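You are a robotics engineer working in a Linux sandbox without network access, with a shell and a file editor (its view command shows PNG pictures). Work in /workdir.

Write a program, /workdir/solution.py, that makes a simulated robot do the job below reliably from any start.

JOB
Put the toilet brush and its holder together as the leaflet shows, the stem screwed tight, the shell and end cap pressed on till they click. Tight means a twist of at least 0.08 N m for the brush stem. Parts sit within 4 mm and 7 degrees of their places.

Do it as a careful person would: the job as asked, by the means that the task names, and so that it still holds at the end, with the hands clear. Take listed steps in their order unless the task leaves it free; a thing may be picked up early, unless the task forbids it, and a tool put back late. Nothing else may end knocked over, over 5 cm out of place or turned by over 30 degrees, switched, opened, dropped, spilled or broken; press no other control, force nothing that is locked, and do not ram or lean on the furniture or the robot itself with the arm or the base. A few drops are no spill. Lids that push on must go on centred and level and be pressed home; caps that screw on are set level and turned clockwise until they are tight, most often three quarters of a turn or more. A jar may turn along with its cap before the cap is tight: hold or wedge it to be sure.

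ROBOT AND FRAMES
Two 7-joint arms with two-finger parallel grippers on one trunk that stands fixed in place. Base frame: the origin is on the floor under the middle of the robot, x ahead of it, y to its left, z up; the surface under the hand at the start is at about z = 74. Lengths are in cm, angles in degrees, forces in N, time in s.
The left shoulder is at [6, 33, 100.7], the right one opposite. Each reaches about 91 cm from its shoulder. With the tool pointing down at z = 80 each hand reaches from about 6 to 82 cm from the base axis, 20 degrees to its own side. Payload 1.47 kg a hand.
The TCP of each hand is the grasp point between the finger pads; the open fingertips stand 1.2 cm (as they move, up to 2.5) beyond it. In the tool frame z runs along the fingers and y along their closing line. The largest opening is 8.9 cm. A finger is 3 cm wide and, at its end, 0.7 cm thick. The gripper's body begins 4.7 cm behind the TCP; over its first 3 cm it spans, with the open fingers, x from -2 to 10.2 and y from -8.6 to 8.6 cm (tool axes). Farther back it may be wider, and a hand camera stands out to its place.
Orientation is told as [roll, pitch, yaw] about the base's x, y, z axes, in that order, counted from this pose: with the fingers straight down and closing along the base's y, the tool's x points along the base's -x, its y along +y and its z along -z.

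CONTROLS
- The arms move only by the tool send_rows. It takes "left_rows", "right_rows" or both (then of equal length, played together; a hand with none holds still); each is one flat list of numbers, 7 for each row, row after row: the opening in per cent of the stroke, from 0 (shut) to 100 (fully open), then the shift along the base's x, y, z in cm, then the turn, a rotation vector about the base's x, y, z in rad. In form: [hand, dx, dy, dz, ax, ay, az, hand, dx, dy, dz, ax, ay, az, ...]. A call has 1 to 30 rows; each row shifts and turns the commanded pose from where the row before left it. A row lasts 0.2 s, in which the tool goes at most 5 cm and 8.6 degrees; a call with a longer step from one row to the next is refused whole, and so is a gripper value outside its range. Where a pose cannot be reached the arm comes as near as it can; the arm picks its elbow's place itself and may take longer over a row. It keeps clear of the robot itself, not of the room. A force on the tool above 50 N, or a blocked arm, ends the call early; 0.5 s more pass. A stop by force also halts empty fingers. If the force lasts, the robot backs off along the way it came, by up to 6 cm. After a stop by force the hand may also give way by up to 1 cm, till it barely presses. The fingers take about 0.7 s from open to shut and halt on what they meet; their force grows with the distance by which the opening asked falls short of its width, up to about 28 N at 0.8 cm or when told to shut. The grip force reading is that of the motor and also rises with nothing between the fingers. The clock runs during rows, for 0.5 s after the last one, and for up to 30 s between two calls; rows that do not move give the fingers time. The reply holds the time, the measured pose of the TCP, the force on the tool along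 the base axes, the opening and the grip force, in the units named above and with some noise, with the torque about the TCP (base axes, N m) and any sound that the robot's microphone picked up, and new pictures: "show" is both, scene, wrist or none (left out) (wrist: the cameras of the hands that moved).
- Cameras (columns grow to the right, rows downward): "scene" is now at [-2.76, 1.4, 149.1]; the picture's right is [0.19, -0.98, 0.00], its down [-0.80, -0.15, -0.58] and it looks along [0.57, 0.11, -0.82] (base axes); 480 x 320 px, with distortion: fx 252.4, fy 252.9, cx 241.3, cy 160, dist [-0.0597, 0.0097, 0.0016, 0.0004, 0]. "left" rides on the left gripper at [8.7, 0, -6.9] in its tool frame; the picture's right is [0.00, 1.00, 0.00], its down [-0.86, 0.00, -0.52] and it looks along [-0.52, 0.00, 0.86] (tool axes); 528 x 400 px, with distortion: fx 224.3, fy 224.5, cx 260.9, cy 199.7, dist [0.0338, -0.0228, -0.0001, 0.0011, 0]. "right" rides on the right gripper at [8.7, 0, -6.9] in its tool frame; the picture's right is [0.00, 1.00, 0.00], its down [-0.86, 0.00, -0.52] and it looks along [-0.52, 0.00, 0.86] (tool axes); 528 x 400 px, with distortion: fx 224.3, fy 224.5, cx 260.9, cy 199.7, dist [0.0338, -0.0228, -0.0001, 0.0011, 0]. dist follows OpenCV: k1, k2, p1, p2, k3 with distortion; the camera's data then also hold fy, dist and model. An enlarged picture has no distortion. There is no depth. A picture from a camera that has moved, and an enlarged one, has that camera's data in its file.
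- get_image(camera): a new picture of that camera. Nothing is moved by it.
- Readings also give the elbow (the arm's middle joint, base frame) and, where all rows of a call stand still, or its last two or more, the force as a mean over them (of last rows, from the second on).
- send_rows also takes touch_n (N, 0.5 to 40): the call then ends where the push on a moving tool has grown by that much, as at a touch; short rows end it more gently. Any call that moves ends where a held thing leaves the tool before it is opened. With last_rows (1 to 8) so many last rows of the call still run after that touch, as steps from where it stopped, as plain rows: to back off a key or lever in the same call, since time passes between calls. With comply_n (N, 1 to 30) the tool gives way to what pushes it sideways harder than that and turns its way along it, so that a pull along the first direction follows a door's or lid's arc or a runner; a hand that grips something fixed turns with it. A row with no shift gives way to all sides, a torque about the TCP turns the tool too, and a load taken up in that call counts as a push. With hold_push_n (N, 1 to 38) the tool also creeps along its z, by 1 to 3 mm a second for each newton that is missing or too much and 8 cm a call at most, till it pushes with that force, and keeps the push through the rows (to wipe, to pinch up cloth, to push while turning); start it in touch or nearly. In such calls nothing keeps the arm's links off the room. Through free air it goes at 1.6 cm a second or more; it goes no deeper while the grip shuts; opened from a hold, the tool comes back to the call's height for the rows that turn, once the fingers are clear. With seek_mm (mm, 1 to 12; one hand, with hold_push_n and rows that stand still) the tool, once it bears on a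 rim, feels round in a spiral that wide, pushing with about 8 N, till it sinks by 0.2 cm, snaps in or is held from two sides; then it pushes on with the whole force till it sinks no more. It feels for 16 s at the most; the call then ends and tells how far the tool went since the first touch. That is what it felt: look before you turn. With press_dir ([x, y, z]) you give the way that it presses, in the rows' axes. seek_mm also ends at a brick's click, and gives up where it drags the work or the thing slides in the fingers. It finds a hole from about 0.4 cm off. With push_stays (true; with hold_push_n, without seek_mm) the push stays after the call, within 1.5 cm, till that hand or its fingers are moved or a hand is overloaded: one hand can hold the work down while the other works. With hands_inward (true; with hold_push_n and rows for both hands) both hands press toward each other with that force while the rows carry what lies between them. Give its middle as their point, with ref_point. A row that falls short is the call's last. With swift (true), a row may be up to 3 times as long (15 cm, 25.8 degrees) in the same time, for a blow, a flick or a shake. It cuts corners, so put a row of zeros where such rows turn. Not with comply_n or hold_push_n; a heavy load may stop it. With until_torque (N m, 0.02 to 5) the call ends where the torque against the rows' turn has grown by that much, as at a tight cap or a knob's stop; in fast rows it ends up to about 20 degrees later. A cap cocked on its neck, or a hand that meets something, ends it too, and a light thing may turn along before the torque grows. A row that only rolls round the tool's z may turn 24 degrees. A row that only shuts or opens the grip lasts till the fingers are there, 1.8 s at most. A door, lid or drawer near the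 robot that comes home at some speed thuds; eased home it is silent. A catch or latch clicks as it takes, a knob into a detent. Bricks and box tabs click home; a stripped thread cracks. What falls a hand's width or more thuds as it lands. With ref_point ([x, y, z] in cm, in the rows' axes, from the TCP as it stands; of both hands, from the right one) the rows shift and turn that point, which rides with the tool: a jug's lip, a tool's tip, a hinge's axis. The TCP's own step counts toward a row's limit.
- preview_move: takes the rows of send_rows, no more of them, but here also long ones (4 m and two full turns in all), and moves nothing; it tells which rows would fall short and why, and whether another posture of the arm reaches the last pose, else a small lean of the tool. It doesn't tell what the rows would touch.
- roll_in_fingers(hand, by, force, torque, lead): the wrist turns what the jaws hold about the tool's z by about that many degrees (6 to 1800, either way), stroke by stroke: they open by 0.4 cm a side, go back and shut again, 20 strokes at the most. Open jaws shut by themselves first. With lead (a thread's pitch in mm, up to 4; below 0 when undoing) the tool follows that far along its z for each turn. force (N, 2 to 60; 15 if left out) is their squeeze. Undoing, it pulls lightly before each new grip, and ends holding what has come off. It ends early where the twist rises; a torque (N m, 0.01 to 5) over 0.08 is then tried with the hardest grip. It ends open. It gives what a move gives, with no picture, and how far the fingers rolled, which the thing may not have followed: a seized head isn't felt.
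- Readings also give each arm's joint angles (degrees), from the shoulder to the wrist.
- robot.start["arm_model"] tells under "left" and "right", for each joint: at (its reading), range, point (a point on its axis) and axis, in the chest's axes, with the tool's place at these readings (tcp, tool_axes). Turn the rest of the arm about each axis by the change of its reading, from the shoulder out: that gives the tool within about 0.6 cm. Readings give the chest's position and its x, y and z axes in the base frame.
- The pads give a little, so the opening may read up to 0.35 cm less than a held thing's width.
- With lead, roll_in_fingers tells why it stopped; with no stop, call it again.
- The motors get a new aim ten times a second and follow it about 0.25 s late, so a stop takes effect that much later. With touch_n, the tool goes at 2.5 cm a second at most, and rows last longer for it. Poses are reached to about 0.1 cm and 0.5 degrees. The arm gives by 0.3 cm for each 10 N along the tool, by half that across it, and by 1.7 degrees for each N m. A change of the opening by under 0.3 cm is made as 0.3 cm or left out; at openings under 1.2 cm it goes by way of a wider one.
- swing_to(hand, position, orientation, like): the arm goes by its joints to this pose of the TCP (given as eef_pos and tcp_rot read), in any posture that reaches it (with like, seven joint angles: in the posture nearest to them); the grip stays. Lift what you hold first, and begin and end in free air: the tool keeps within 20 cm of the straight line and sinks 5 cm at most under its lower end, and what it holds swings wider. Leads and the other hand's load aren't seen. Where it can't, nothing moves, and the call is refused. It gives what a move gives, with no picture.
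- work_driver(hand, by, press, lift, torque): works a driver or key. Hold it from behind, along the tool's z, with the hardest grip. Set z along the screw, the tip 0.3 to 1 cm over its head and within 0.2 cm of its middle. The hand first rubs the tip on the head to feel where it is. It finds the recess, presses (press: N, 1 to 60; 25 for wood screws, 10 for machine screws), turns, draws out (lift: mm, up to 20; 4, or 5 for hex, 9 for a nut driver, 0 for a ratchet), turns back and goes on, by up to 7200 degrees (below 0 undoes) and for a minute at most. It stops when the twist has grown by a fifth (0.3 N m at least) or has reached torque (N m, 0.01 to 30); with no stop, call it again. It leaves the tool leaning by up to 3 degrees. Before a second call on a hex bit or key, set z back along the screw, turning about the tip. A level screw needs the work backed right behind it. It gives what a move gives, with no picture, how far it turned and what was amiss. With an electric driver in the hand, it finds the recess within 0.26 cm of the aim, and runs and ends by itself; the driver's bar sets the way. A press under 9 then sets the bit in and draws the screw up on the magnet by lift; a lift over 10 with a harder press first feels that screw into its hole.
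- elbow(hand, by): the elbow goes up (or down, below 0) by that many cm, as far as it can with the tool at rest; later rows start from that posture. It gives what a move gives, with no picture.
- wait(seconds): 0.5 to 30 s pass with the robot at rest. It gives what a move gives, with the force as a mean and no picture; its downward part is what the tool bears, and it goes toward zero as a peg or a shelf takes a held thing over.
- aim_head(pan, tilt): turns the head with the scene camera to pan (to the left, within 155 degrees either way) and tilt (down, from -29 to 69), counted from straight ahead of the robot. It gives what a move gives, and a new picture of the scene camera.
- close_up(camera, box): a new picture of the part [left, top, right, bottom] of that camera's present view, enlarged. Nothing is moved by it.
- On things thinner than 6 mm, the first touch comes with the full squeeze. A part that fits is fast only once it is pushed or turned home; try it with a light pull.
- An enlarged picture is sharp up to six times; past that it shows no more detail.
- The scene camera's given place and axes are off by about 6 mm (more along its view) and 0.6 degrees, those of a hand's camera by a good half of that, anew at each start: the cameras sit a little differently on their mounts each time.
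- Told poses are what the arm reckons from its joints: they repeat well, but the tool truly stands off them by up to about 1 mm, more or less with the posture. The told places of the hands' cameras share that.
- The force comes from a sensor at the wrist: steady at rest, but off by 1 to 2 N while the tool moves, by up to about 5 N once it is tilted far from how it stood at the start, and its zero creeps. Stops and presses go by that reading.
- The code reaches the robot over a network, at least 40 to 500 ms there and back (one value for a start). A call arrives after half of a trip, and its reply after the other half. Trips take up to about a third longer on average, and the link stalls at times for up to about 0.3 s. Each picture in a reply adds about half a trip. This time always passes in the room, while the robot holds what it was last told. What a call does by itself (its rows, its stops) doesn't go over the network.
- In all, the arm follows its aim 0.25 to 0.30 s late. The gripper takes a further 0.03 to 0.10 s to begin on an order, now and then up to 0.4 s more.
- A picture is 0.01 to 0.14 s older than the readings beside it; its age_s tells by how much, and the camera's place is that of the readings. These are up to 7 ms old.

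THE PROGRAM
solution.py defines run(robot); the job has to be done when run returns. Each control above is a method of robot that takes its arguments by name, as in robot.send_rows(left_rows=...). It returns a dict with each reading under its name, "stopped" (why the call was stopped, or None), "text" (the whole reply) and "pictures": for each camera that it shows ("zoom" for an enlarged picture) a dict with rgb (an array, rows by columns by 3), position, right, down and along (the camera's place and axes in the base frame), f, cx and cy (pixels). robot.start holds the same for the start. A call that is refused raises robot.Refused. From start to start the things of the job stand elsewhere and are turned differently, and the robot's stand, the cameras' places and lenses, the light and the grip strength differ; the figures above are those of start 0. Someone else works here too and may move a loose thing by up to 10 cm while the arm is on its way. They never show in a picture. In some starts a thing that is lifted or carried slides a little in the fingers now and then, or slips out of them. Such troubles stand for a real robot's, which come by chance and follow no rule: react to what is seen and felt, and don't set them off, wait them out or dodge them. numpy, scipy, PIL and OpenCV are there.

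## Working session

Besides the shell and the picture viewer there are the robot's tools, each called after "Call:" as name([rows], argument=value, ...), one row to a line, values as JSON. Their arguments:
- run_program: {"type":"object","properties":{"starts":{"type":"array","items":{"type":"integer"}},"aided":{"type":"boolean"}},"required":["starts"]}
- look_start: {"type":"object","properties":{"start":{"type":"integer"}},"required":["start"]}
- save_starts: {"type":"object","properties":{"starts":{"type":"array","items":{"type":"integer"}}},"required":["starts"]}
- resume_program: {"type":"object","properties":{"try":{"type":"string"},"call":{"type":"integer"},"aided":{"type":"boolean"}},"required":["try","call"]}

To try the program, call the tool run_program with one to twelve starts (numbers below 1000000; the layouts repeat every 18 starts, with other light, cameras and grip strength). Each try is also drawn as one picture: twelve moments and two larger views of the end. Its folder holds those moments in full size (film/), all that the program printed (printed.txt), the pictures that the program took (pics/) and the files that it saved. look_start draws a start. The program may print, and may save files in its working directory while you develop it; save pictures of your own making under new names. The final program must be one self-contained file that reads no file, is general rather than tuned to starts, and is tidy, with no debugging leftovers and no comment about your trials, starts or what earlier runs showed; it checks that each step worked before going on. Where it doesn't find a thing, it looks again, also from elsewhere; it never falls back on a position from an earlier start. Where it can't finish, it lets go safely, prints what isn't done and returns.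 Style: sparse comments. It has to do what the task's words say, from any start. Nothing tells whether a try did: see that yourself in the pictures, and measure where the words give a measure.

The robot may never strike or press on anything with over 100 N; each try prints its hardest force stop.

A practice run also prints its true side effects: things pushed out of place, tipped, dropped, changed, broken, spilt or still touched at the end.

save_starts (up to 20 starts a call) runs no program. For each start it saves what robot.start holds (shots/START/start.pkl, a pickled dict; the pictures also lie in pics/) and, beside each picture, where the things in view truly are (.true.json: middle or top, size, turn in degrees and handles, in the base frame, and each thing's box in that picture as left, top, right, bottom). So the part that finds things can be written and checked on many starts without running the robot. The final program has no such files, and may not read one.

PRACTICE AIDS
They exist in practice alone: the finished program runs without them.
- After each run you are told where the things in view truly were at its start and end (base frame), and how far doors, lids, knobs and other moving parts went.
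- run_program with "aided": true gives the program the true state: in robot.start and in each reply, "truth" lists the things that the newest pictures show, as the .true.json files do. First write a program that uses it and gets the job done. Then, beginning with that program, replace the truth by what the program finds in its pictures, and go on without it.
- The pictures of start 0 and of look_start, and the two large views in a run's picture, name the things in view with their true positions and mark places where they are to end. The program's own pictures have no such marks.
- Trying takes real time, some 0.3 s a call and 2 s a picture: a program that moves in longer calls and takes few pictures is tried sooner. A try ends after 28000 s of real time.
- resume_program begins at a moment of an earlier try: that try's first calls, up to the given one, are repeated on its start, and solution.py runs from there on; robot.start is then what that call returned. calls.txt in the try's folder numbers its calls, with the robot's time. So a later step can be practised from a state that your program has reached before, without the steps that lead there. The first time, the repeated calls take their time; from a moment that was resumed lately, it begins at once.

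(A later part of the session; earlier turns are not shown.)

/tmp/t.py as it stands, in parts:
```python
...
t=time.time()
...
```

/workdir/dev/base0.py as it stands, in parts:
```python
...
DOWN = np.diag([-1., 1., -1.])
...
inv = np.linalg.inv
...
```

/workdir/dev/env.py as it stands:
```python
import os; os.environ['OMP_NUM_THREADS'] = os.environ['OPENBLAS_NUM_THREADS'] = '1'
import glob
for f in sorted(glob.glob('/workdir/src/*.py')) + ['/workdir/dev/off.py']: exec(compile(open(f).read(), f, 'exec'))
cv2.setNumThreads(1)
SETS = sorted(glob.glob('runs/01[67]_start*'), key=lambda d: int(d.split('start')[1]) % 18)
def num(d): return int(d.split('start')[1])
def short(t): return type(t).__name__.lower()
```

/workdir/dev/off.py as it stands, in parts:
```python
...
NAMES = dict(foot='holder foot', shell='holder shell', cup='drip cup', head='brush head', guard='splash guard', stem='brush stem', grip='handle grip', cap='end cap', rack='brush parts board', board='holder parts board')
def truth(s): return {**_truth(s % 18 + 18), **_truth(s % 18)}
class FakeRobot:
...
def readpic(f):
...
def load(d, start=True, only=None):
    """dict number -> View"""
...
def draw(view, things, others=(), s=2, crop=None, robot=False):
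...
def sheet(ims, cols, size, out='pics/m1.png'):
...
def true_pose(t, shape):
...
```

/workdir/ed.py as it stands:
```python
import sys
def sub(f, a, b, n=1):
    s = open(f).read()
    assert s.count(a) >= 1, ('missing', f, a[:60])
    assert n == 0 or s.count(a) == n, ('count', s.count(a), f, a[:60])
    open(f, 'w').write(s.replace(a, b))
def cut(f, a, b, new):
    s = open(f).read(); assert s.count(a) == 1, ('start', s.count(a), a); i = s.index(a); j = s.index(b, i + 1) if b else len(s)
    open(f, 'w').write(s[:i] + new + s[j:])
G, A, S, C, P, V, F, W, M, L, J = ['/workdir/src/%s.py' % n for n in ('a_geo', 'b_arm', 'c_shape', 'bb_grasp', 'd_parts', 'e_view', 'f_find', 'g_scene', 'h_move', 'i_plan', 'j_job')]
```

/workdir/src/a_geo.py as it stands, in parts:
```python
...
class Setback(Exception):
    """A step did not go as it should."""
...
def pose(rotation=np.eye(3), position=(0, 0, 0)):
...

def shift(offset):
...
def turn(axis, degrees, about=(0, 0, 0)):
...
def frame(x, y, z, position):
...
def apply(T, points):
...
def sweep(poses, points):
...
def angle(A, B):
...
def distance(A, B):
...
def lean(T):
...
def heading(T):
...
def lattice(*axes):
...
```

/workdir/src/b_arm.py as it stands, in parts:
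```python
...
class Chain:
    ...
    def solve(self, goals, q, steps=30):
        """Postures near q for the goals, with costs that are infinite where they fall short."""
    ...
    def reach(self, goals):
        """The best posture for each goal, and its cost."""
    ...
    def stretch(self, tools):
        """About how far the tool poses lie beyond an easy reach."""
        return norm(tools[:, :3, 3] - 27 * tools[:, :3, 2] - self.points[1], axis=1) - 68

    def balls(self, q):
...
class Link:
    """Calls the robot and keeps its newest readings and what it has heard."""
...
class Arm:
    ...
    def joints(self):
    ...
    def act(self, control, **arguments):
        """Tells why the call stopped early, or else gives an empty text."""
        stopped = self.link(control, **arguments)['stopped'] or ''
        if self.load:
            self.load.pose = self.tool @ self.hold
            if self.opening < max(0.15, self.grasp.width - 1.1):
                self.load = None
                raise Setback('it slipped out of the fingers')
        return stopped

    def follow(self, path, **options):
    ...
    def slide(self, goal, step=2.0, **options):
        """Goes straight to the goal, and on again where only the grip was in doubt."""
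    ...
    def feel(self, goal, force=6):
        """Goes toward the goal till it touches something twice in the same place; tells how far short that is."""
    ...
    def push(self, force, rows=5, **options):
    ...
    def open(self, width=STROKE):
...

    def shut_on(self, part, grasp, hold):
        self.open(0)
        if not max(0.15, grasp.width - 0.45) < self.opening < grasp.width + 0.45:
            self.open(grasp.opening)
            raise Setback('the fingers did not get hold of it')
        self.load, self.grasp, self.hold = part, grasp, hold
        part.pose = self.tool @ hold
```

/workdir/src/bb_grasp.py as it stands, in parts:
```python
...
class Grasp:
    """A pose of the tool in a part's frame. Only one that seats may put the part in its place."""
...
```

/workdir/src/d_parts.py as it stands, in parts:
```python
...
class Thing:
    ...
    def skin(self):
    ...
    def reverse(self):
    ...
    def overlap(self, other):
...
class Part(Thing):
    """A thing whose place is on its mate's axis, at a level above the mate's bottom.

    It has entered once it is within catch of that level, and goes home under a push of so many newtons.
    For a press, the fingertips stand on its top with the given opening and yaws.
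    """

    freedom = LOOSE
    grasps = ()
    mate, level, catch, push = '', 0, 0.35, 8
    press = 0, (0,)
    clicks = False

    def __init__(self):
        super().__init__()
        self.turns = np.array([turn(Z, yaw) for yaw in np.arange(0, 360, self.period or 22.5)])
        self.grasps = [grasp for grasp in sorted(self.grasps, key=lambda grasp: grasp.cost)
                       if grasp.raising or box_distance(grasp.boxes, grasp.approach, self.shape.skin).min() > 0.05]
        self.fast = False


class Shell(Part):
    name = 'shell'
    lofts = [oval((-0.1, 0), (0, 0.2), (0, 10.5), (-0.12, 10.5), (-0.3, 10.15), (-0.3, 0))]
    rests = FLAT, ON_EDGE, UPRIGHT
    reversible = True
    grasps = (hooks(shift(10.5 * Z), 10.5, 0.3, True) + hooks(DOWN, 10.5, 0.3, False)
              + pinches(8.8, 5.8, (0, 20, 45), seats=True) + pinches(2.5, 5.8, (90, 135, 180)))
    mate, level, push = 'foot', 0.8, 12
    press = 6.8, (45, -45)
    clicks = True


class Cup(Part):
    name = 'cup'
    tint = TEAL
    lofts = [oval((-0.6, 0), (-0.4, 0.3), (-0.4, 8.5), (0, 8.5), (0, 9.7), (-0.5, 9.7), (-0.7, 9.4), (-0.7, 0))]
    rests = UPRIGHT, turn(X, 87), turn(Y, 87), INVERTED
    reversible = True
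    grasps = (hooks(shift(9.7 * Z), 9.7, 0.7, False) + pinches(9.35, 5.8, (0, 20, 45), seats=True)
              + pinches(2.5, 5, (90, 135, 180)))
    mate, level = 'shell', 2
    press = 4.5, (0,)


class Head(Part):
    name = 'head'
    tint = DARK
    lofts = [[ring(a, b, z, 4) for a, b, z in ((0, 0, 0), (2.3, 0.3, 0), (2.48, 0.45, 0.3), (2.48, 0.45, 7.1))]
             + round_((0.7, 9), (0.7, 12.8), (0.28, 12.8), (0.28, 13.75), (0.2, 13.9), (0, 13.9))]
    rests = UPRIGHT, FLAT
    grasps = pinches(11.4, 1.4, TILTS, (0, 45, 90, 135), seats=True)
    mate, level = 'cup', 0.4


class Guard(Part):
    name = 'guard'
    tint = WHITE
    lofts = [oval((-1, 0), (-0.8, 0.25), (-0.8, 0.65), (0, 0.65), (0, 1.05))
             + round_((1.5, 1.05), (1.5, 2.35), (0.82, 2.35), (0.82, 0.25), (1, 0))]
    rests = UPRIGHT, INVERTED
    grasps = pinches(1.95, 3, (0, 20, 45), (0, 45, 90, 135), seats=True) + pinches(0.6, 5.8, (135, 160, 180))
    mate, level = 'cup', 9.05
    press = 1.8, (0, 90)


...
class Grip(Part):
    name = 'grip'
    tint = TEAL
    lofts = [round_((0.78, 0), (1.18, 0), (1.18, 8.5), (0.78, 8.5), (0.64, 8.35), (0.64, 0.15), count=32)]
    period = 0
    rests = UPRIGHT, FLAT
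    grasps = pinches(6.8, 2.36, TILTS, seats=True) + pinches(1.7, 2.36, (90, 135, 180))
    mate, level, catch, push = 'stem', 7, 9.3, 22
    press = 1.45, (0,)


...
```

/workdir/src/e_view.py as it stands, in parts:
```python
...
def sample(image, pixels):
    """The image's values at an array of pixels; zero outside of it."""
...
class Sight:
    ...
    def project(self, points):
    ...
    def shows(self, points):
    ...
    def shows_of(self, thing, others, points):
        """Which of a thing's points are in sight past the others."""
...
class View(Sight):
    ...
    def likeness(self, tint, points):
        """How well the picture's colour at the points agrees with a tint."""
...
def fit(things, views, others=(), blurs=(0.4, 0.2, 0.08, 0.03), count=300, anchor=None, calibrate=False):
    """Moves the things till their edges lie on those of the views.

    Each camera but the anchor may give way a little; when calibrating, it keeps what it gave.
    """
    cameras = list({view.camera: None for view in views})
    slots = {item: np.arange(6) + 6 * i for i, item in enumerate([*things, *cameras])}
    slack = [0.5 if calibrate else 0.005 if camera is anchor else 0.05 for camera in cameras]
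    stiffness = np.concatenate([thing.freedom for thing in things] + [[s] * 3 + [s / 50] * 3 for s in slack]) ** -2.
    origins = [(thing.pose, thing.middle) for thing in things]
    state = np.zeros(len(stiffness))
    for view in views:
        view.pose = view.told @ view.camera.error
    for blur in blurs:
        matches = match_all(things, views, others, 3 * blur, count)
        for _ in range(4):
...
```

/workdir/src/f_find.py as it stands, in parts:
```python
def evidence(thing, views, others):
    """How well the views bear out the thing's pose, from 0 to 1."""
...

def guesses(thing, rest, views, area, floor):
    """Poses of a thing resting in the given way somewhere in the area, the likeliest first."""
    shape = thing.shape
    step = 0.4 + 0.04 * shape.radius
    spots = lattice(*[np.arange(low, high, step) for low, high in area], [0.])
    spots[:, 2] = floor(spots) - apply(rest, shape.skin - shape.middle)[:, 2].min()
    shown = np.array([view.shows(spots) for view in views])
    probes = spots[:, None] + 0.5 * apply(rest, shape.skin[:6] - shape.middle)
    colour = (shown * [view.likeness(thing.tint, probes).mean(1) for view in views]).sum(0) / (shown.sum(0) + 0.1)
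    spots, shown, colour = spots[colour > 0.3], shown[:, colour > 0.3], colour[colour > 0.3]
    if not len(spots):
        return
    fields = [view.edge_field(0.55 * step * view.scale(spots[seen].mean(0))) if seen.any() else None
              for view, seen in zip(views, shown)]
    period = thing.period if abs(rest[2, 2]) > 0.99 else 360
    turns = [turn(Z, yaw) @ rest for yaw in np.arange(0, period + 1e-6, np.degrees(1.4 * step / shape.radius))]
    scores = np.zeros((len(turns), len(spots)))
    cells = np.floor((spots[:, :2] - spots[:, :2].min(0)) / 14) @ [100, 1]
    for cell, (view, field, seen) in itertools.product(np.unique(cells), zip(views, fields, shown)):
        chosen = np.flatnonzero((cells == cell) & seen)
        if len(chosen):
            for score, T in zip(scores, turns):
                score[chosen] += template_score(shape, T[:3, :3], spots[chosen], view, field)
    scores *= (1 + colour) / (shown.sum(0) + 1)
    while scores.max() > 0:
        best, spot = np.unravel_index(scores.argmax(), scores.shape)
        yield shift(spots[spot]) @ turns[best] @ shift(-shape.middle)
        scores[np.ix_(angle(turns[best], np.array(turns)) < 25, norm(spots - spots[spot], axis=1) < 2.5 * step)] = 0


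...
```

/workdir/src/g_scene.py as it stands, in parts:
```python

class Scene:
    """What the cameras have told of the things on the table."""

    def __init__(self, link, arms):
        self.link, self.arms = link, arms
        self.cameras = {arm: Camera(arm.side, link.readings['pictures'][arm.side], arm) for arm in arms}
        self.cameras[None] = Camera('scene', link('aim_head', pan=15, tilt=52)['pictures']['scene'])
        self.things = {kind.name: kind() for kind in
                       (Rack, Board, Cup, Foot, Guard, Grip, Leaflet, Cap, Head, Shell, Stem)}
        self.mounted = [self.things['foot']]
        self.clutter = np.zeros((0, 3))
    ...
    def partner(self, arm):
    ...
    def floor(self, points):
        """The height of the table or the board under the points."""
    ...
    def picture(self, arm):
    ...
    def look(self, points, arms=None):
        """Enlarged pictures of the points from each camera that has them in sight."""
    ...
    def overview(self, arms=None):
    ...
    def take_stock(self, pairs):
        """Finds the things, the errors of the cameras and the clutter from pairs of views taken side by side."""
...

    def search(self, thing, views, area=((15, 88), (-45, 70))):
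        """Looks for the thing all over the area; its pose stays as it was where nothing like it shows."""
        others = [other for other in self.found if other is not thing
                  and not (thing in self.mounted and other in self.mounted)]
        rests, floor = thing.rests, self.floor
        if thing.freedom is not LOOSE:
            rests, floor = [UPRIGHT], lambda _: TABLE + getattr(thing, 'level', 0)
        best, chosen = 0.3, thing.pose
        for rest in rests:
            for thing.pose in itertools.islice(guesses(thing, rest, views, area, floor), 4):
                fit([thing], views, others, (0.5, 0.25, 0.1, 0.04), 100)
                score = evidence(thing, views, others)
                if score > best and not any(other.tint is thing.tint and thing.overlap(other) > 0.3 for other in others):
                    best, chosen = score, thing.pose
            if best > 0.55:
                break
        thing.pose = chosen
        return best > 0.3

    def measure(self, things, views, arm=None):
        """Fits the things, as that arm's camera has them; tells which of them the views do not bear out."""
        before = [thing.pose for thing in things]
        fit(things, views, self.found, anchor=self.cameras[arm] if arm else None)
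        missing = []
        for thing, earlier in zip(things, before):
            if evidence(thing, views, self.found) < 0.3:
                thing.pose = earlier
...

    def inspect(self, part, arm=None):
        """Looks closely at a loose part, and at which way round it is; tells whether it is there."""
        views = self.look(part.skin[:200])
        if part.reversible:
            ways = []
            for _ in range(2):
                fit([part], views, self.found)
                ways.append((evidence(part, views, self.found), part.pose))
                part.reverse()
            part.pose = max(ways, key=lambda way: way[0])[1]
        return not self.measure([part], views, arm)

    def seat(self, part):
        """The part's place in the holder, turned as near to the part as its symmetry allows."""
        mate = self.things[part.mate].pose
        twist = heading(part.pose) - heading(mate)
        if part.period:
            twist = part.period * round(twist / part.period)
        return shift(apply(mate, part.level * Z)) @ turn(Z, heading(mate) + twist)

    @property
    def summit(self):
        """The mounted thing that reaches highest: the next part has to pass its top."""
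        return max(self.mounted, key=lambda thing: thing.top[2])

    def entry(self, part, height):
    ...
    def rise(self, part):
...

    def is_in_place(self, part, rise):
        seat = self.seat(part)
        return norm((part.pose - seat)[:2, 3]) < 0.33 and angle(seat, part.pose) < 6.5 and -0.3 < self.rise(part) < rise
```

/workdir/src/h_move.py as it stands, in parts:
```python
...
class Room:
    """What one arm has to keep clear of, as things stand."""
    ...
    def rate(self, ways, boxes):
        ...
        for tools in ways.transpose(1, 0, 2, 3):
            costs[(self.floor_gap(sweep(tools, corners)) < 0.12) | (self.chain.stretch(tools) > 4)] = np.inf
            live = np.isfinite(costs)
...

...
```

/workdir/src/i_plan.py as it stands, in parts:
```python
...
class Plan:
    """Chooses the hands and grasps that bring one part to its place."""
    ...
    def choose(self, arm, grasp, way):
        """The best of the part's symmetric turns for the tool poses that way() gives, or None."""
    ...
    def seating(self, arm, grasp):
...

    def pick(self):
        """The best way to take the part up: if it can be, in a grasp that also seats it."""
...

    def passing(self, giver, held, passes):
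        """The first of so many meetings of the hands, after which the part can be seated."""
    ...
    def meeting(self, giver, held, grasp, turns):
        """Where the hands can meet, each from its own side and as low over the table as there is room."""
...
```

```bash
cd /workdir && python - <<'E'
from ed import *
sub(A, '''        return norm(tools[:, :3, 3] - 27 * tools[:, :3, 2] - self.points[1], axis=1) - 68
''', '''        x, y, z = sweep(inv(tools), self.points[:1])[:, 0].T
        return np.hypot(np.hypot(x, y) - 7.6, z + 24.7) - 62.5
''')
sub(M, "self.chain.stretch(tools) > 4", "self.chain.stretch(tools) > 2.2")
E
cat > src/j_job.py <<'E'


# ---------------------------------------------------------------- the job

class Job:
    ORDER = 'shell', 'cup', 'head', 'guard', 'stem', 'grip', 'cap'
    ATTEMPTS = 9
    TWIST = 0.11
    # Where a hand's camera stands, the way that it faces and how far it looks down.
    OUTLOOKS = {'left': [((46, 6, 117), 90, 65), ((48, 38, 125), 180, 98), ((48, 60, 117), -90, 70)],
                'right': [((44, 14, 117), -90, 68), ((48, -10, 125), 180, 98), ((48, -34, 117), 90, 65)]}
    PARKS = {'left': ((30, 70, 116), -68, 35), 'right': ((34, -46, 114), 72, 35)}

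    def __init__(self, robot):
        self.link = Link(robot)
        self.arms = [Arm(self.link, side) for side in ('left', 'right')]
        self.scene = Scene(self.link, self.arms)

    def travel(self, arm, goal, posture):
        Room(self.scene, arm).travel(goal, posture)

    def look_from(self, arm, position, azimuth, dip):
        eye = shift(position) @ turn(Z, azimuth) @ turn(Y, dip) @ frame(Y, Z, X, (0, 0, 0))
        goal = eye @ inv(self.scene.cameras[arm].mount)
        if distance(arm.tool, goal) > 1:
            self.travel(arm, goal, arm.chain.reach([goal])[0][0])
        if not arm.load:
            arm.open()

    def park(self, *arms):
        for arm in arms or self.arms:
            self.look_from(arm, *self.PARKS[arm.side])

    def survey(self):
        """Pairs of views of the table, taken side by side from above by each free hand."""
        pairs = []
        for arm in self.arms:
            for outlook in [] if arm.load else self.OUTLOOKS[arm.side]:
                with contextlib.suppress(Setback):
                    self.look_from(arm, *outlook)
                    first = self.scene.picture(arm)
                    arm.slide(arm.tool @ shift(4.5 * Y))
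                    pairs.append((first, self.scene.picture(arm)))
            self.park(arm)
        return pairs

    def locate(self, part):
        """Makes sure where a loose part is: where it was, in the holder, or anywhere on the table."""
        scene = self.scene
        self.park()
        if part.pose is not None and scene.inspect(part):
            return
        self.locate_holder()
        if scene.search_holder(part) or scene.search(part, scene.overview()) and scene.inspect(part):
            return
        views = [first for first, _ in self.survey()] + scene.overview([None])
        if not (scene.search(part, views, ((12, 92), (-70, 85))) and scene.inspect(part)):
            raise Setback('it is nowhere to be seen')

    def locate_holder(self):
        scene = self.scene
        base = scene.mounted[:2][-1]
        before = base.pose
        if before is not None and base not in scene.measure(scene.mounted, scene.look(base.skin[:200])):
            return
        self.park()
        if not (scene.search(base, scene.overview()) or scene.search(base, [first for first, _ in self.survey()])):
            raise Setback('the holder is nowhere to be seen')
        for thing in scene.mounted:
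            if thing is not base:
                thing.pose = base.pose @ inv(before) @ thing.pose

    def take(self, part, choice):
        """Brings the hand up to the part, looks once more and shuts the fingers on it."""
        arm, grasp, expected = choice.arm, choice.grasp, part.pose
        arm.open(grasp.opening)
        self.travel(arm, expected @ choice.turn @ grasp.approach[0], choice.posture)
        if not self.scene.inspect(part, arm) or distance(expected, part.pose) > 2 or angle(expected, part.pose) > 25:
            raise Setback('it is not as it was')
        place = part.pose @ choice.turn
        arm.slide(place @ grasp.approach[0])
        try:
            if arm.feel(place @ grasp.approach[-1]) > 0.5:
                raise Setback('something is in the way of the fingers')
            if grasp.raising:
                arm.follow(place @ grasp.raising)
            arm.shut_on(part, grasp)
        except Setback:
            arm.slide(place @ grasp.approach[-1], 1)
            arm.slide(place @ grasp.approach[0])
            raise
        return arm

    def let_go(self, arm):
        arm.open(arm.grasp.width + 2)
        arm.slide(arm.tool @ shift(-5 * Z))

    def hand_over(self, giver, meeting):
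        part = giver.load
        self.travel(giver, meeting.place @ giver.grasp.tool, meeting.posture)
        try:
            taker = self.take(part, meeting.taking)
        finally:
            giver.hold = inv(giver.tool) @ part.pose
        self.let_go(giver)
        self.park(giver)
        return taker

    def bring(self, arm, part):
        """Carries the part over the holder, by way of the other hand if need be; gives the arm that has it."""
        for _ in range(3):
            self.park(self.scene.partner(arm))
            plan = Plan(self.scene, part)
            if choice := plan.seating(arm, arm.grasp):
                self.travel(arm, self.scene.entry(part, plan.HOVER) @ choice.turn @ arm.grasp.tool, choice.posture)
                return arm
            if not (meeting := plan.passing(arm, arm.grasp, 1) or plan.passing(arm, arm.grasp, 2)):
                break
            arm = self.hand_over(arm, meeting)
        raise Setback('no hand can bring it to its place')

    def look_at_joint(self, part, arm=None):
        """Measures the part and the top of the holder in the same pictures."""
        scene, summit = self.scene, self.scene.summit
        rim = summit.skin[summit.skin[:, 2] > summit.top[2] - 5]
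        missing = scene.measure([part, *scene.mounted], scene.look(np.r_[part.skin[:100], rim[:100]]), arm)
        if part in missing:
            raise Setback('it does not show where it should')
        return summit not in missing

    def align(self, arm, part):
        for _ in range(4):
            if not self.look_at_joint(part, arm):
                self.locate_holder()
                raise Setback('the holder is not where it was')
            arm.hold = inv(arm.tool) @ part.pose
            aim = self.scene.entry(part, 0.7)
            close = norm((aim - part.pose)[:2, 3]) < 0.3 and angle(aim, part.pose) < 2.5
            arm.slide(aim @ inv(arm.hold), 1)
            if close:
                return

    def insert(self, arm, part):
        scene = self.scene
        self.align(arm, part)
        above, home = arm.tool, scene.seat(part) @ inv(arm.hold)
        arm.feel(shift(-0.15 * Z) @ home, 5)
        for width in (3, 5):
            if scene.rise(part) > part.catch:
                arm.push(10, seek_mm=width)
        if not scene.is_in_place(part, part.catch, 0.8):
            arm.slide(shift(2 * Z) @ above)
            raise Setback('it did not go in')
        if scene.rise(part) > 1:
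            arm.slide(shift((0.1 - scene.rise(part)) * Z) @ arm.tool, 0.4)
        if part.push:
            arm.push(part.push, 8)
            self.let_go(arm)
            part.pose = scene.seat(part)

    def press(self, part, forces):
        """Presses on the part's top with the fingertips, harder and harder till it clicks."""
        choice = Plan(self.scene, part).pressing()
        arm = choice.arm
        self.park(self.scene.partner(arm))
        arm.open(choice.grasp.width)
        self.travel(arm, part.pose @ choice.turn @ choice.grasp.approach[1], choice.posture)
        self.look_at_joint(part, arm)
        place = shift(part.pose[:3, 3]) @ turn(Z, heading(part.pose)) @ choice.turn
        arm.slide(place @ choice.grasp.tool @ shift(-1.5 * Z))
        arm.feel(place @ choice.grasp.tool @ shift(0.3 * Z))
        for force in forces:
            arm.push(force)
            if part.clicks and 'snap' in self.link.sounds:
                break
        arm.slide(place @ choice.grasp.approach[1])

    def click(self, part):
        for _ in range(2):
            if 'snap' not in self.link.sounds:
                self.press(part, (15, 25, 32, 38, 38))
        if 'snap' not in self.link.sounds:
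            if isinstance(part, Shell):
                part.reverse()
                part.certainty = 1
            raise Setback('it did not click')

    def screw(self, arm, stem):
        arm = arm or self.take(stem, Plan(self.scene, stem).pick())
        arm.slide(shift(self.scene.rise(stem) * Z) @ self.scene.seat(stem) @ arm.grasp.tool)
        arm.load = None
        tight = any('torque asked' in arm.act('roll_in_fingers', hand=arm.side, by=1440, lead=1, torque=self.TWIST)
                    for _ in range(3))
        self.let_go(arm)
        stem.pose = self.scene.seat(stem)
        if not tight:
            raise Setback('it did not get tight')

    def attempt(self, part):
        scene = self.scene
        arm = next((arm for arm in self.arms if arm.load), None)
        if not arm:
            self.locate(part)
            if not scene.is_in_place(part, min(part.catch, 1)):
                arm = self.take(part, Plan(scene, part).pick())
                arm.slide(shift(4 * Z) @ arm.tool, 1)
        if arm:
            arm = self.bring(arm, part)
            self.insert(arm, part)
        if part.clicks:
            self.click(part)
        if isinstance(part, Stem):
            self.screw(arm, part)
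        for force in (part.push + 6, 35, None):
            self.park()
            self.look_at_joint(part)
            if scene.is_in_place(part, 0.22):
                return
            if not (force and scene.is_in_place(part, max(part.catch, 1))):
                raise Setback('it does not sit in its place')
            self.press(part, (force, force))

    def mount(self, part):
        self.link.sounds = ''
        for _ in range(self.ATTEMPTS):
            try:
                self.attempt(part)
            except Setback as setback:
                print(f'{part.name}: {setback}')
            else:
                part.freedom = MOUNTED
                self.scene.mounted.append(part)
                return
        raise Setback(f'the {part.name} could not be put in its place')

    def assemble(self):
        self.scene.take_stock(self.survey())
        self.locate_holder()
        for name in self.ORDER:
            self.mount(self.scene.things[name])


def run(robot):
    job = Job(robot)
    try:
        job.assemble()
        print('The brush and its holder are put together.')
    except Setback as setback:
        missing = job.ORDER[len(job.scene.mounted) - 1:]
        print(f'Stopped: {setback}. Not done: {", ".join(missing)}.')
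E
python - <<'E'
from ed import *
sub(A, '''    def shut_on(self, part, grasp, hold):''', '''    def shut_on(self, part, grasp):''')
sub(A, '''part, grasp, hold
        part.pose = self.tool @ hold''', '''part, grasp, inv(grasp.tool)
        part.pose = self.tool @ self.hold''')
sub(A, '''                self.load = None
                raise Setback('it slipped''', '''                self.load.pose = self.load = None
                self.slide(shift(4 * Z) @ self.tool)
                raise Setback('it slipped''')
open(C, 'a').write('''

def presses(height, opening, yaws=(0,)):
    """Ways to stand the fingertips on a part's top."""
    return [Grasp(shift((height + tip(opening)) * Z) @ turn(Z, yaw) @ DOWN, opening, 0, False) for yaw in yaws]
''')
sub(P, '''    For a press, the fingertips stand on its top with the given opening and yaws.
''', '')
sub(P, '''    grasps = ()
''', '''    grasps = presses = ()
''')
sub(P, '''    press = 0, (0,)
''', '')
sub(P, "self.fast = False", "self.certainty = 0")
sub(P, "press = 6.8, (45, -45)", "presses = presses(10.5, 6.8, (45, -45))")
sub(P, "press = 4.5, (0,)", "presses = presses(9.7, 4.5)")
sub(P, "    mate, level = 'cup', 0.4\n", "    mate, level = 'cup', 0.4\n    presses = presses(13.9, 0)\n")
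sub(P, "press = 1.8, (0, 90)", "presses = presses(2.35, 1.9, (0, 90))")
sub(P, "0.7, 0\n", "0.7, 0\n    presses = presses(16.5, 0)\n")
sub(P, "press = 1.45, (0,)", "presses = presses(8.5, 1.45)")
sub(P, "0.6, 20\n", "0.6, 20\n    presses = presses(2, 0)\n")
sub(L, '''    def pick(self):''', '''    def pressing(self):
        choices = [self.choose(arm, press, lambda T: self.part.pose @ T @ [press.approach[1], shift(Z) @ press.tool])
                   for arm, press in itertools.product(self.scene.arms, self.part.presses)]
        if not any(choices):
            raise Setback('no hand can press on it')
        return min(filter(None, choices), key=lambda choice: choice.cost + 0.02 * distance(choice.arm.tool, self.part.pose))

    def pick(self):''')
cut(W, '    def inspect(', '    def seat(', '''    def inspect(self, part, arm=None):
        """Looks closely at a loose part, and at which way round it is; tells whether it is there."""
        views = self.look(part.skin[:200])
        if self.measure([part], views, arm):
            return False
        if part.reversible:
            ways = [part.pose]
            part.certainty += evidence(part, views, self.found)
            part.reverse()
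            fit([part], views, self.found, anchor=arm)
            part.certainty -= evidence(part, views, self.found)
            part.pose, part.certainty = [*ways, part.pose][int(part.certainty < 0)], abs(part.certainty)
        return True

    def search_holder(self, part):
        """Tells whether a part that got lost has fallen into its place, or nearly."""
        part.pose = UPRIGHT
        seat = self.seat(part)
        places = [shift(rise * Z) @ seat for rise in (0, 1, 2, part.catch)]
        views = self.look(sweep(np.array(places), part.shape.skin[:50]).reshape(-1, 3))
        part.pose = None
        return self.try_poses(part, places, views, self.found, 0.42) > 0.42

''')
cut(W, '        best, chosen = 0.3, thing.pose', '    def measure(', '''        best, thing.pose, thing.certainty = 0.3, thing.pose if thing in self.mounted else None, 0
        for rest in rests:
            if best < 0.55:
                best = self.try_poses(thing, itertools.islice(guesses(thing, rest, views, area, floor), 4),
                                      views, others, best)
        return best > 0.3

    @staticmethod
    def try_poses(thing, poses, views, others, best):
        """Fits the thing from each pose, keeps the result with the most evidence above best and gives that."""
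        chosen = thing.pose
        for thing.pose in poses:
            fit([thing], views, others, (0.5, 0.25, 0.1, 0.04), 100)
            score = evidence(thing, views, others)
            if score > best and not any(other.tint is thing.tint and thing.overlap(other) > 0.3 for other in others):
                best, chosen = score, thing.pose
        thing.pose = chosen
        return best

''')
sub(W, "anchor=self.cameras[arm] if arm else None", "anchor=arm")
sub(V, "0.005 if camera is anchor else", "0.005 if anchor and camera.arm is anchor else")
sub(V, "Each camera but the anchor may", "Each camera but that of the anchor arm may")
sub(W, '''    def is_in_place(self, part, rise):
        seat = self.seat(part)
        return norm((part.pose - seat)[:2, 3]) < 0.33 and''', '''    def is_in_place(self, part, rise, aside=0.33):
        seat = self.seat(part)
        return norm((part.pose - seat)[:2, 3]) < aside and''')
E
cat > dev/fake.py <<'E'
# offline scene from a survey set
class FakeLink(Link):
    def __call__(self, control, **kw):
        if control == 'aim_head': return {'pictures': {'scene': self.scene_pic}}
        if control == 'swing_to':
            self.n.append('swing'); self.put(kw['hand'], self.arms[kw['hand']].tool, np.radians(kw['like'])); return {'stopped': None}
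        assert control == 'send_rows', control
        side = 'left' if 'left_rows' in kw else 'right'; arm = self.arms[side]; T = arm.tool; q = arm.joints[None]
        rows = np.reshape(kw[side + '_rows'], (-1, 7)); self.n.append(len(rows))
        assert norm(rows[:, 1:4], axis=1).max() < 5 and np.degrees(norm(rows[:, 4:], axis=1)).max() < 8.6
        for r in rows:
            T = pose(cv2.Rodrigues(r[4:])[0] @ T[:3, :3], T[:3, 3] + r[1:4]); q = arm.chain.solve([T], q, 8)[0]
        self.put(side, T, q[0]); self.readings[side + '_opening'] = max(rows[-1, 0] * STROKE / 100, self.solid)
        return {'stopped': None}
    def put(self, side, T, q):
        self.readings.update({side + '_eef_pos': T[:3, 3], side + '_tcp_rot': Rotation.from_matrix((T @ DOWN)[:3, :3]).as_euler('xyz', degrees=True), side + '_joint angles': np.degrees(q)})
def fake_job(d):
    global Link
    st = pickle.load(open(d + '/start.pkl', 'rb')); st['pictures'] = {c: readpic(f'{d}/pics/000_{c}.png') for c in ('scene', 'left', 'right')}
    keep = Link; Link = FakeLink; FakeLink.scene_pic = st['pictures']['scene']
    job = Job(FakeRobot(st)); Link = keep
    job.link.arms = {a.side: a for a in job.arms}; job.link.n = []; job.link.solid = 0
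    return job
E
cat > dev/t5.py <<'E'
exec(open('dev/env.py').read()); exec(open('dev/fake.py').read())
for d in SETS[int(sys.argv[1])::2]:
    t0 = time.time(); job = fake_job(d); sc = job.scene; t1 = time.time()
    V, cams = load(d); T = truth(num(d)); W = list(V.values())
    sc.cameras = {job.arms[0]: cams['left'], job.arms[1]: cams['right'], None: cams['scene']}
    sc.overview = lambda arms=None: W[16:]
    sc.take_stock(list(zip(W[3:15:2], W[4:15:2])))
    N = dict(NAMES, leaflet='brush leaflet')
    print(num(d) % 18, f'{t1 - t0:.1f} {time.time() - t1:.0f}s', len(sc.clutter), *[f'{t.name} {norm(t.middle - T[N[t.name]]["centre"]):.1f}' if t.pose is not None else t.name + ' NONE' for t in sc.things.values()], flush=True)
    pickle.dump(({t.name: t.pose for t in sc.things.values()}, sc.clutter), open(f'dev/scene{num(d) % 18}.pkl', 'wb'))
E
python dev/t5.py 0 > /tmp/a.txt 2>&1 & python dev/t5.py 1 2>&1 | tail -20; wait; tail -20 /tmp/a.txt
```

```text
1 0.9 27s 3064 rack 0.1 board NONE cup 0.2 foot 0.1 guard 0.2 grip 0.2 leaflet 0.3 cap 0.2 head 0.3 shell 0.1 stem 0.2
3 0.9 28s 4003 rack 0.1 board 0.2 cup 0.2 foot 0.1 guard 0.2 grip 0.1 leaflet 0.2 cap 0.1 head 0.1 shell 0.1 stem 0.2
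Traceback (most recent call last):
  File "/workdir/dev/t5.py", line 9, in <module>
    print(num(d) % 18, f'{t1 - t0:.1f} {time.time() - t1:.0f}s', len(sc.clutter), *[f'{t.name} {norm(t.middle - T[N[t.name]]["centre"]):.1f}' if t.pose is not None else t.name + ' NONE' for t in sc.things.values()], flush=True)
                                                                                                                ~^^^^^^^^^^^
KeyError: 'brush leaflet'
0 0.9 24s 4407 rack 0.1 board 0.2 cup 0.2 foot 0.1 guard 0.2 grip 0.3 leaflet 0.4 cap 0.2 head 0.3 shell 0.2 stem 0.3
2 0.9 31s 2537 rack 0.1 board NONE cup 0.3 foot 0.2 guard 0.3 grip 0.2 leaflet 0.3 cap 0.2 head 0.2 shell 2.2 stem 0.2
4 0.9 25s 1899 rack 0.2 board 0.4 cup 0.2 foot 0.2 guard 0.1 grip 0.1 leaflet 0.1 cap 0.1 head 0.2 shell 0.2 stem 0.1
Traceback (most recent call last):
  File "/workdir/dev/t5.py", line 9, in <module>
    print(num(d) % 18, f'{t1 - t0:.1f} {time.time() - t1:.0f}s', len(sc.clutter), *[f'{t.name} {norm(t.middle - T[N[t.name]]["centre"]):.1f}' if t.pose is not None else t.name + ' NONE' for t in sc.things.values()], flush=True)
                                                                                                                ~^^^^^^^^^^^
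KeyError: 'brush leaflet'
```

```bash
cd /workdir && cat > dev/t6.py <<'E'
exec(open('dev/env.py').read()); exec(open('dev/fake.py').read())
_ev = evidence
def evidence(t, v, o):
    e = _ev(t, v, o)
    if t.name in sys.argv[2:]: print(t.name, t.middle, round(heading(t.pose)), round(lean(t.pose)), round(e, 2))
    return e
d = [d for d in SETS if num(d) % 18 == int(sys.argv[1])][0]
job = fake_job(d); sc = job.scene
V, cams = load(d); T = truth(num(d)); W = list(V.values())
sc.cameras = {job.arms[0]: cams['left'], job.arms[1]: cams['right'], None: cams['scene']}
sc.overview = lambda arms=None: W[16:]
sc.take_stock(list(zip(W[3:15:2], W[4:15:2])))
for n in sys.argv[2:]: print(T[NAMES[n]])
b = sc.things['board']
if b.pose is None: b.pose = true_pose(T[NAMES['board']], b.shape); b.pose[2, 3] = TABLE; fit([b], W[3:], sc.found); evidence(b, W[3:], sc.found)
sheet([draw(W[i], sc.found) for i in (3, 5, 7, 16)], 2, (700, 530))
E
python dev/t6.py 2 board shell
```

```text
board [ 45.89 -17.55  74.28] 84 0 0.83
board [ 41.31 -17.13  74.3 ] 84 0 0.51
board [ 38.62 -16.86  74.33] 84 0 0.45
board [ 51.82 -18.17  74.31] 84 0 0.43
shell [66.41 51.67 76.36] 138 89 0.3
shell [65.01 52.84 76.78] 139 87 0.32
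shell [65.16 52.92 76.75] -40 95 0.28
shell [64.19 49.56 77.46] -42 79 0.28
shell [ 37.74 -11.49  79.97] -99 87 0.22
shell [39.7  44.54 79.24] -165 94 0.28
shell [ 46.34 -12.51  79.53] -88 86 0.18
shell [62.91 49.31 78.65] 128 93 0.32
shell [61.46 47.57 79.1 ] 130 4 0.21
shell [42.81 41.71 78.86] 96 5 0.23
shell [55.47 42.45 79.54] 128 7 0.19
shell [52.81 34.06 78.81] 79 2 0.26
{'name': 'holder parts board', 'centre': [47.3, 46.9, 74.5], 'size': [20.0, 30.0, 1.1], 'yaw': -84.0, 'tilt': 0, 'foot_top_z': [74.0, 75.1], 'box': [360, -11, 547, 231]}
{'name': 'holder shell', 'centre': [64.7, 50.9, 77.4], 'size': [10.0, 5.8, 10.5], 'yaw': -129.0, 'tilt': 85, 'foot_top_z': [73.7, 81.0], 'box': [391, 209, 495, 284]}
board [47.27 47.12 74.33] -83 0 0.76
```

View /workdir/pics/m1.png

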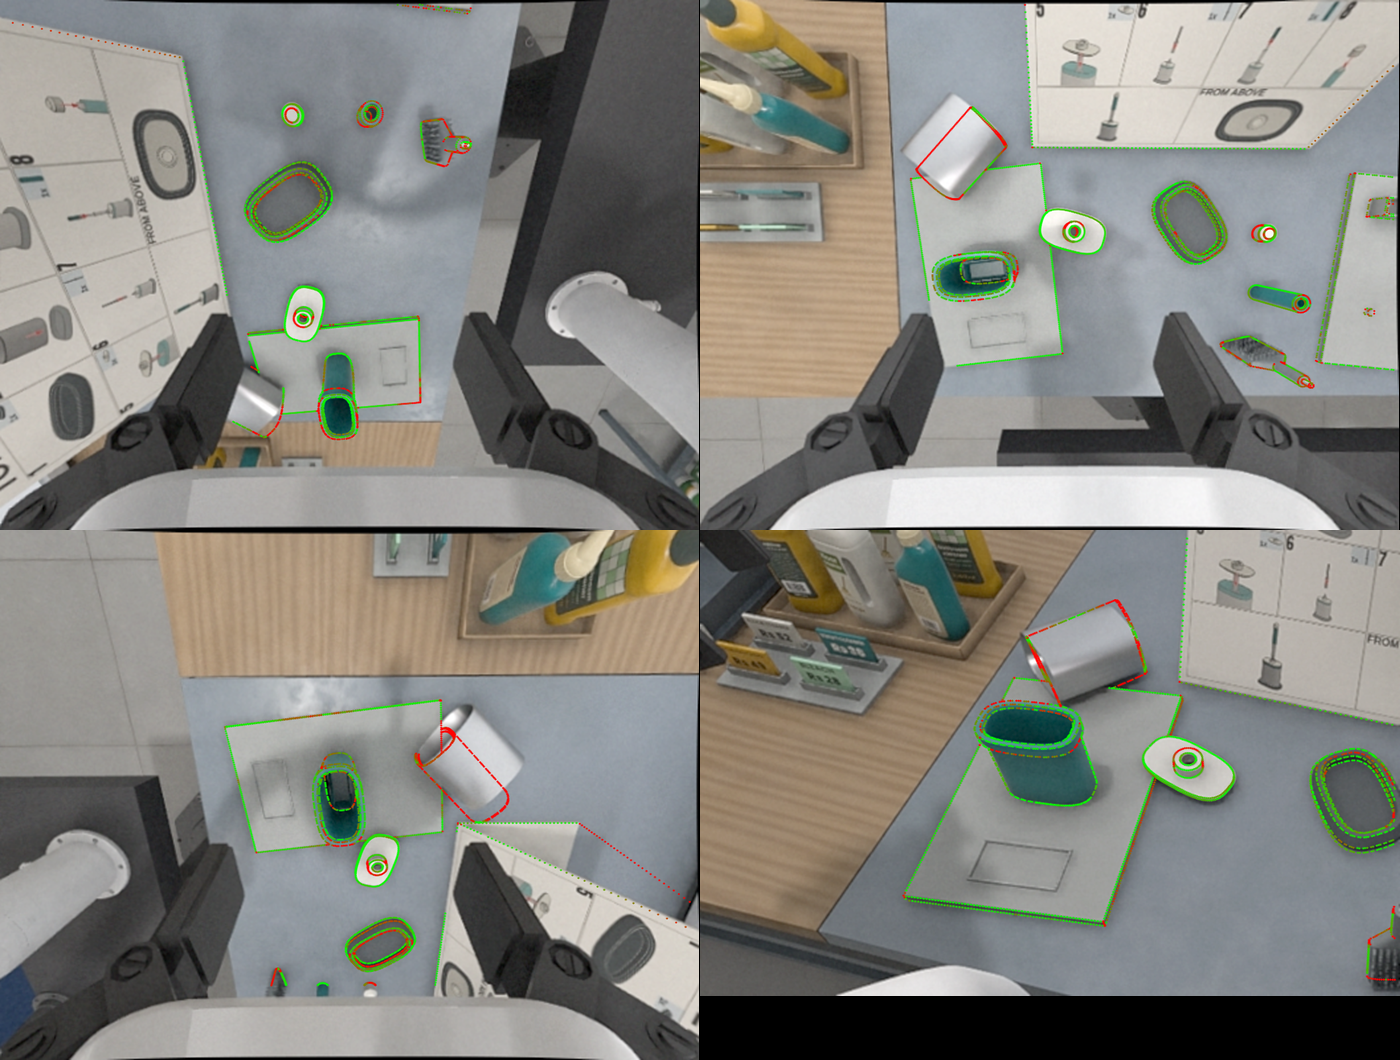

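```bash
cd /workdir && python - <<'E'
from ed import *
cut(W, '    def search(self', '    @staticmethod', '''    def search(self, thing, views, area=((15, 88), (-45, 70))):
        """Looks for the thing all over the area, in each way that it may rest; tells whether it showed."""
        others = [other for other in self.found if other is not thing
                  and not (thing in self.mounted and other in self.mounted)]
        spots = lattice(*[np.arange(low, high, thing.shape.step) for low, high in area], [TABLE])
        if thing.freedom is LOOSE:
            spots[:, 2] = self.floor(spots)
        elif isinstance(thing, Part):
            spots[:, 2] += thing.level
        else:
            spots = spots[self.floor(spots) == TABLE]
        rests = thing.rests if thing.freedom is LOOSE else [UPRIGHT]
        best, thing.pose, thing.certainty = DOUBTFUL, thing.pose if thing in self.mounted else None, 0
        for poses in 3 * [guesses(thing, rest, views, spots) for rest in rests]:
            if best < LIKELY:
                best = self.try_poses(thing, itertools.islice(poses, 4), views, others, best)
        return best > DOUBTFUL

''')
sub(W, '''                best, chosen = score, thing.pose
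''', '''                best, chosen = score, thing.pose
            if best > CERTAIN:
                break
''')
sub(W, "(0.5, 0.25, 0.1, 0.04), 100)", "(thing.shape.step, 0.4, 0.2, 0.1, 0.04), 100)")
sub(W, "self.found) < 0.3:", "self.found) < DOUBTFUL:")
sub(W, '''

class Scene:''', '''

DOUBTFUL, LIKELY, CERTAIN = 0.3, 0.5, 0.62


class Scene:''')
sub(S, '''axis=1).max()

    def edges''', '''axis=1).max()
        self.step = 0.4 + 0.04 * self.radius

    def edges''')
cut(F, 'def guesses(', '    shown = np.array', '''def guesses(thing, rest, views, spots):
    """Poses of a thing resting in the given way on one of the spots, the likeliest first."""
    shape, step = thing.shape, thing.shape.step
    spots = spots - apply(rest, shape.skin - shape.middle)[:, 2].min() * Z
''')
sub(F, "period = thing.period if abs(rest[2, 2]) > 0.99 else 360", "period = thing.period if abs(rest[2, 2]) > 0.99 else 180 if thing.reversible else 360")
sub(F, "np.ix_(angle(turns[best], np.array(turns)) < 25,", "np.ix_((yaws - yaws[best] + 25) % (period or 1) < 50,")
sub(F, '''    turns = [turn(Z, yaw) @ rest for yaw in np.arange(0, period + 1e-6, np.degrees(1.4 * step / shape.radius))]
''', '''    yaws = np.arange(0, period + 1e-6, np.degrees(1.4 * step / shape.radius))
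    turns = [turn(Z, yaw) @ rest for yaw in yaws]
''')
sub('dev/t5.py', '''{norm(t.middle - T[N[t.name]]["centre"]):.1f}' if''', '''{norm(t.middle - T.get(N[t.name], {}).get("centre", t.middle)):.1f}/{evidence(t, W[3:15:2] + W[16:], sc.found):.2f}' if''')
E
python dev/t5.py 0 > /tmp/a.txt 2>&1 & python dev/t5.py 1 2>&1 | tail -20; wait; tail -20 /tmp/a.txt
```

```text
1 1.0 22s 3111 rack 0.1/0.74 board NONE cup 0.2/0.67 foot 0.0/0.72 guard 0.1/0.80 grip 0.2/0.64 leaflet 0.2/0.77 cap 0.1/0.62 head 0.2/0.51 shell 0.1/0.60 stem 0.1/0.60
3 1.0 24s 3988 rack 0.1/0.68 board 0.2/0.75 cup 0.2/0.67 foot 0.1/0.67 guard 0.2/0.79 grip 0.1/0.71 leaflet 0.2/0.72 cap 0.1/0.63 head 0.1/0.49 shell 0.2/0.61 stem 0.1/0.52
5 0.9 19s 1280 rack 0.1/0.73 board 0.4/0.78 cup 0.2/0.67 foot 0.2/0.70 guard 0.1/0.79 grip 0.1/0.71 leaflet 0.0/0.73 cap 0.1/0.67 head 0.3/0.59 shell 0.1/0.65 stem 0.1/0.59
7 1.0 20s 2842 rack 0.1/0.72 board 0.3/0.78 cup 0.2/0.69 foot 0.1/0.73 guard 0.2/0.80 grip 0.1/0.72 leaflet 0.0/0.63 cap 0.1/0.65 head 0.3/0.50 shell 0.2/0.61 stem 0.1/0.66
9 1.0 19s 2853 rack 0.1/0.74 board 0.0/0.79 cup 0.2/0.69 foot 0.1/0.72 guard 0.2/0.80 grip 0.2/0.73 leaflet 0.2/0.70 cap 0.1/0.66 head 0.1/0.50 shell 0.2/0.60 stem 0.2/0.64
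12 1.0 22s 3442 rack 0.0/0.70 board 0.2/0.77 cup 0.3/0.68 foot 0.1/0.70 guard 0.2/0.79 grip 0.1/0.69 leaflet 0.3/0.73 cap 0.1/0.67 head 0.3/0.46 shell 0.1/0.56 stem 0.1/0.51
14 0.9 20s 4471 rack 0.1/0.71 board 0.0/0.80 cup 0.2/0.71 foot 0.1/0.72 guard 0.3/0.80 grip 0.1/0.70 leaflet 0.0/0.71 cap 0.1/0.73 head 0.2/0.40 shell 0.2/0.57 stem 0.1/0.55
0 1.0 19s 4439 rack 0.1/0.70 board 0.2/0.77 cup 0.2/0.62 foot 0.1/0.68 guard 0.2/0.77 grip 0.3/0.70 leaflet 0.4/0.53 cap 0.2/0.65 head 0.3/0.53 shell 0.2/0.58 stem 0.4/0.54
2 1.0 25s 2468 rack 0.2/0.73 board 0.2/0.78 cup 0.3/0.68 foot 0.2/0.69 guard 0.2/0.80 grip 0.1/0.71 leaflet 0.3/0.77 cap 0.2/0.65 head 0.2/0.51 shell 0.3/0.57 stem 0.2/0.49
4 0.9 25s 1922 rack 0.2/0.73 board 0.4/0.80 cup 0.2/0.69 foot 0.2/0.71 guard 0.1/0.82 grip 0.1/0.77 leaflet 0.0/0.79 cap 0.2/0.73 head 0.2/0.54 shell 0.3/0.64 stem 0.1/0.60
6 1.0 19s 2100 rack 0.3/0.74 board 0.4/0.78 cup 0.2/0.70 foot 0.2/0.68 guard 0.2/0.79 grip 0.2/0.63 leaflet 0.0/0.71 cap 0.6/0.67 head 0.1/0.54 shell 0.2/0.56 stem 0.3/0.62
8 0.9 18s 2562 rack 0.1/0.71 board 0.3/0.81 cup 0.2/0.68 foot 0.2/0.72 guard 0.2/0.82 grip 0.2/0.80 leaflet 0.1/0.66 cap 0.1/0.67 head 0.2/0.53 shell 0.2/0.62 stem 0.2/0.60
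10 1.3 23s 4713 rack 0.2/0.67 board 0.4/0.71 cup 0.2/0.67 foot 0.2/0.67 guard 0.2/0.77 grip 0.2/0.71 leaflet 0.2/0.52 cap 0.1/0.56 head 0.2/0.45 shell 0.3/0.55 stem 0.0/0.57
13 0.9 21s 3217 rack 0.1/0.68 board 2.8/0.59 cup 0.2/0.62 foot 0.1/0.68 guard 0.2/0.81 grip 0.2/0.69 leaflet 0.2/0.71 cap 0.1/0.64 head 0.1/0.42 shell 0.1/0.60 stem 0.2/0.54
15 0.9 21s 2350 rack 0.1/0.73 board 0.2/0.79 cup 0.2/0.69 foot 0.1/0.70 guard 0.2/0.80 grip 0.1/0.75 leaflet 0.3/0.75 cap 0.1/0.69 head 0.2/0.65 shell 0.1/0.63 stem 0.2/0.64
```

```bash
cd /workdir && python dev/t6.py 1 board > /tmp/a.txt & cd /workdir; python dev/t6.py 13 board; wait; cat /tmp/a.txt
```

```text
board [46.38 51.79 74.15] 87 0 0.42
board [55.1  12.23 74.38] 4 0 0.3
board [50.47  7.34 74.38] 94 0 0.23
board [80.49 10.37 74.36] 94 0 0.33
board [75.69  7.33 74.37] 4 0 0.27
board [33.76 52.42 74.13] 87 0 0.5
board [41.24 52.06 74.14] 87 0 0.5
board [49.07 51.64 74.16] 87 0 0.34
{'name': 'holder parts board', 'centre': [38.8, 52.1, 74.5], 'size': [20.0, 30.0, 1.1], 'yaw': -92.0, 'tilt': 0, 'foot_top_z': [74.0, 75.1], 'box': [335, 9, 520, 200]}
board [48.96  9.57 74.42] 81 0 0.25
board [38.38 43.92 74.44] 160 0 0.17
board [53.02 43.61 74.43] -174 0 0.14
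board [53.91 13.38 74.42] 177 0 0.14
board [54.5  23.7  74.36] -179 0 0.16
board [56.65 32.75 74.42] 159 0 0.14
board [58.15 51.17 74.38] 90 0 0.21
board [40.24 37.02 74.32] 1 0 0.15
board [54.55 22.06 74.35] -179 0 0.16
board [51.13  9.24 74.44] 81 0 0.26
board [53.59 36.86 74.36] -174 0 0.14
board [40.17 42.18 74.31] 1 0 0.16
{'name': 'holder parts board', 'centre': [46.3, 47.2, 74.5], 'size': [20.0, 30.0, 1.1], 'yaw': -93.0, 'tilt': 0, 'foot_top_z': [74.0, 75.1], 'box': [335, 48, 526, 228]}
board [46.45 47.18 74.36] -94 0 0.78
```

```bash
cd /workdir && cat > dev/t7.py <<'E'
exec(open('dev/env.py').read())
TH = [k() for k in (Rack, Board, Cup, Foot, Guard, Grip, Leaflet, Cap, Head, Shell, Stem)]
res = {t.name: [] for t in TH}
for d in SETS:
    V, cams = load(d); T = truth(num(d)); views = list(V.values())[3:]
    P, _ = pickle.load(open(f'dev/scene{num(d) % 18}.pkl', 'rb'))
    for t in TH: t.pose = P[t.name]
    if NAMES['board'] in T: TH[1].pose = true_pose(T[NAMES['board']], TH[1].shape)
    g = lattice(np.arange(30, 60., 1), np.arange(0, 30., 1), [74.])
    for c in cams.values(): c.table_tint = np.median(np.concatenate([sample(v.tint, v.project(g))[v.shows(g)] for v in views if v.camera is c]), 0)
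    for t in TH:
        for v in views[::2]:
            Q = t.skin[:200]; Q = Q[v.shows_of(t, TH, Q)]
            if len(Q) > 80: res[t.name].append([*np.median(sample(v.tint, v.project(Q)) - v.camera.table_tint, 0), v.likeness(t.tint, Q).mean()])
for t in TH: v = res[t.name]; print(t.name, t.tint, np.percentile(v, 3, 0), np.median(v, 0), np.percentile(v, 97, 0))
E
python dev/t7.py
```

```text
rack ((0, -0.05, -0.05), (0.6, 0.05, 0.05)) [-0.05 -0.07 -0.08  0.71] [ 0.15 -0.05 -0.07  0.83] [ 0.25 -0.03 -0.05  0.91]
board ((0, -0.05, -0.05), (0.6, 0.05, 0.05)) [-0.01 -0.06 -0.08  0.68] [ 0.15 -0.05 -0.07  0.77] [ 0.28 -0.03 -0.05  0.86]
cup ((-0.7, 0.75, -0.04), (0.6, 0.35, 0.12)) [-0.92  0.4  -0.06  0.28] [-0.65  0.61 -0.04  0.47] [-0.37  0.81 -0.02  0.71]
foot ((-0.6, 0, -0.02), (0.27, 0.08, 0.08)) [-0.65 -0.02 -0.03  0.59] [-0.53 -0.   -0.02  0.73] [-0.39  0.02 -0.01  0.83]
guard ((0.4, -0.08, -0.08), (0.25, 0.06, 0.06)) [ 0.25 -0.09 -0.1   0.51] [ 0.44 -0.08 -0.09  0.75] [ 0.55 -0.06 -0.06  0.85]
grip ((-0.7, 0.75, -0.04), (0.6, 0.35, 0.12)) [-0.88  0.11 -0.06  0.33] [-0.65  0.61 -0.02  0.6 ] [-0.15  0.88 -0.    0.72]
leaflet ((0.2, -0.13, -0.17), (0.4, 0.07, 0.07)) [ 0.12 -0.11 -0.12  0.33] [ 0.23 -0.1  -0.11  0.52] [ 0.39 -0.08 -0.09  0.63]
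cap ((0.4, -0.08, -0.08), (0.25, 0.06, 0.06)) [-0.11 -0.08 -0.09  0.18] [ 0.21 -0.06 -0.07  0.54] [ 0.38 -0.01 -0.02  0.7 ]
head ((-0.6, 0, -0.02), (0.27, 0.08, 0.08)) [-0.87 -0.02 -0.05  0.27] [-0.43 -0.01 -0.03  0.51] [-0.05  0.02 -0.    0.68]
shell ((0, -0.05, -0.05), (0.6, 0.05, 0.05)) [-0.29 -0.08 -0.08  0.5 ] [ 0.2  -0.06 -0.05  0.65] [ 0.43 -0.04 -0.02  0.77]
stem ((0, -0.05, -0.05), (0.6, 0.05, 0.05)) [-0.48 -0.06 -0.08  0.41] [-0.21 -0.03 -0.05  0.7 ] [ 0.06 -0.   -0.02  0.87]
```

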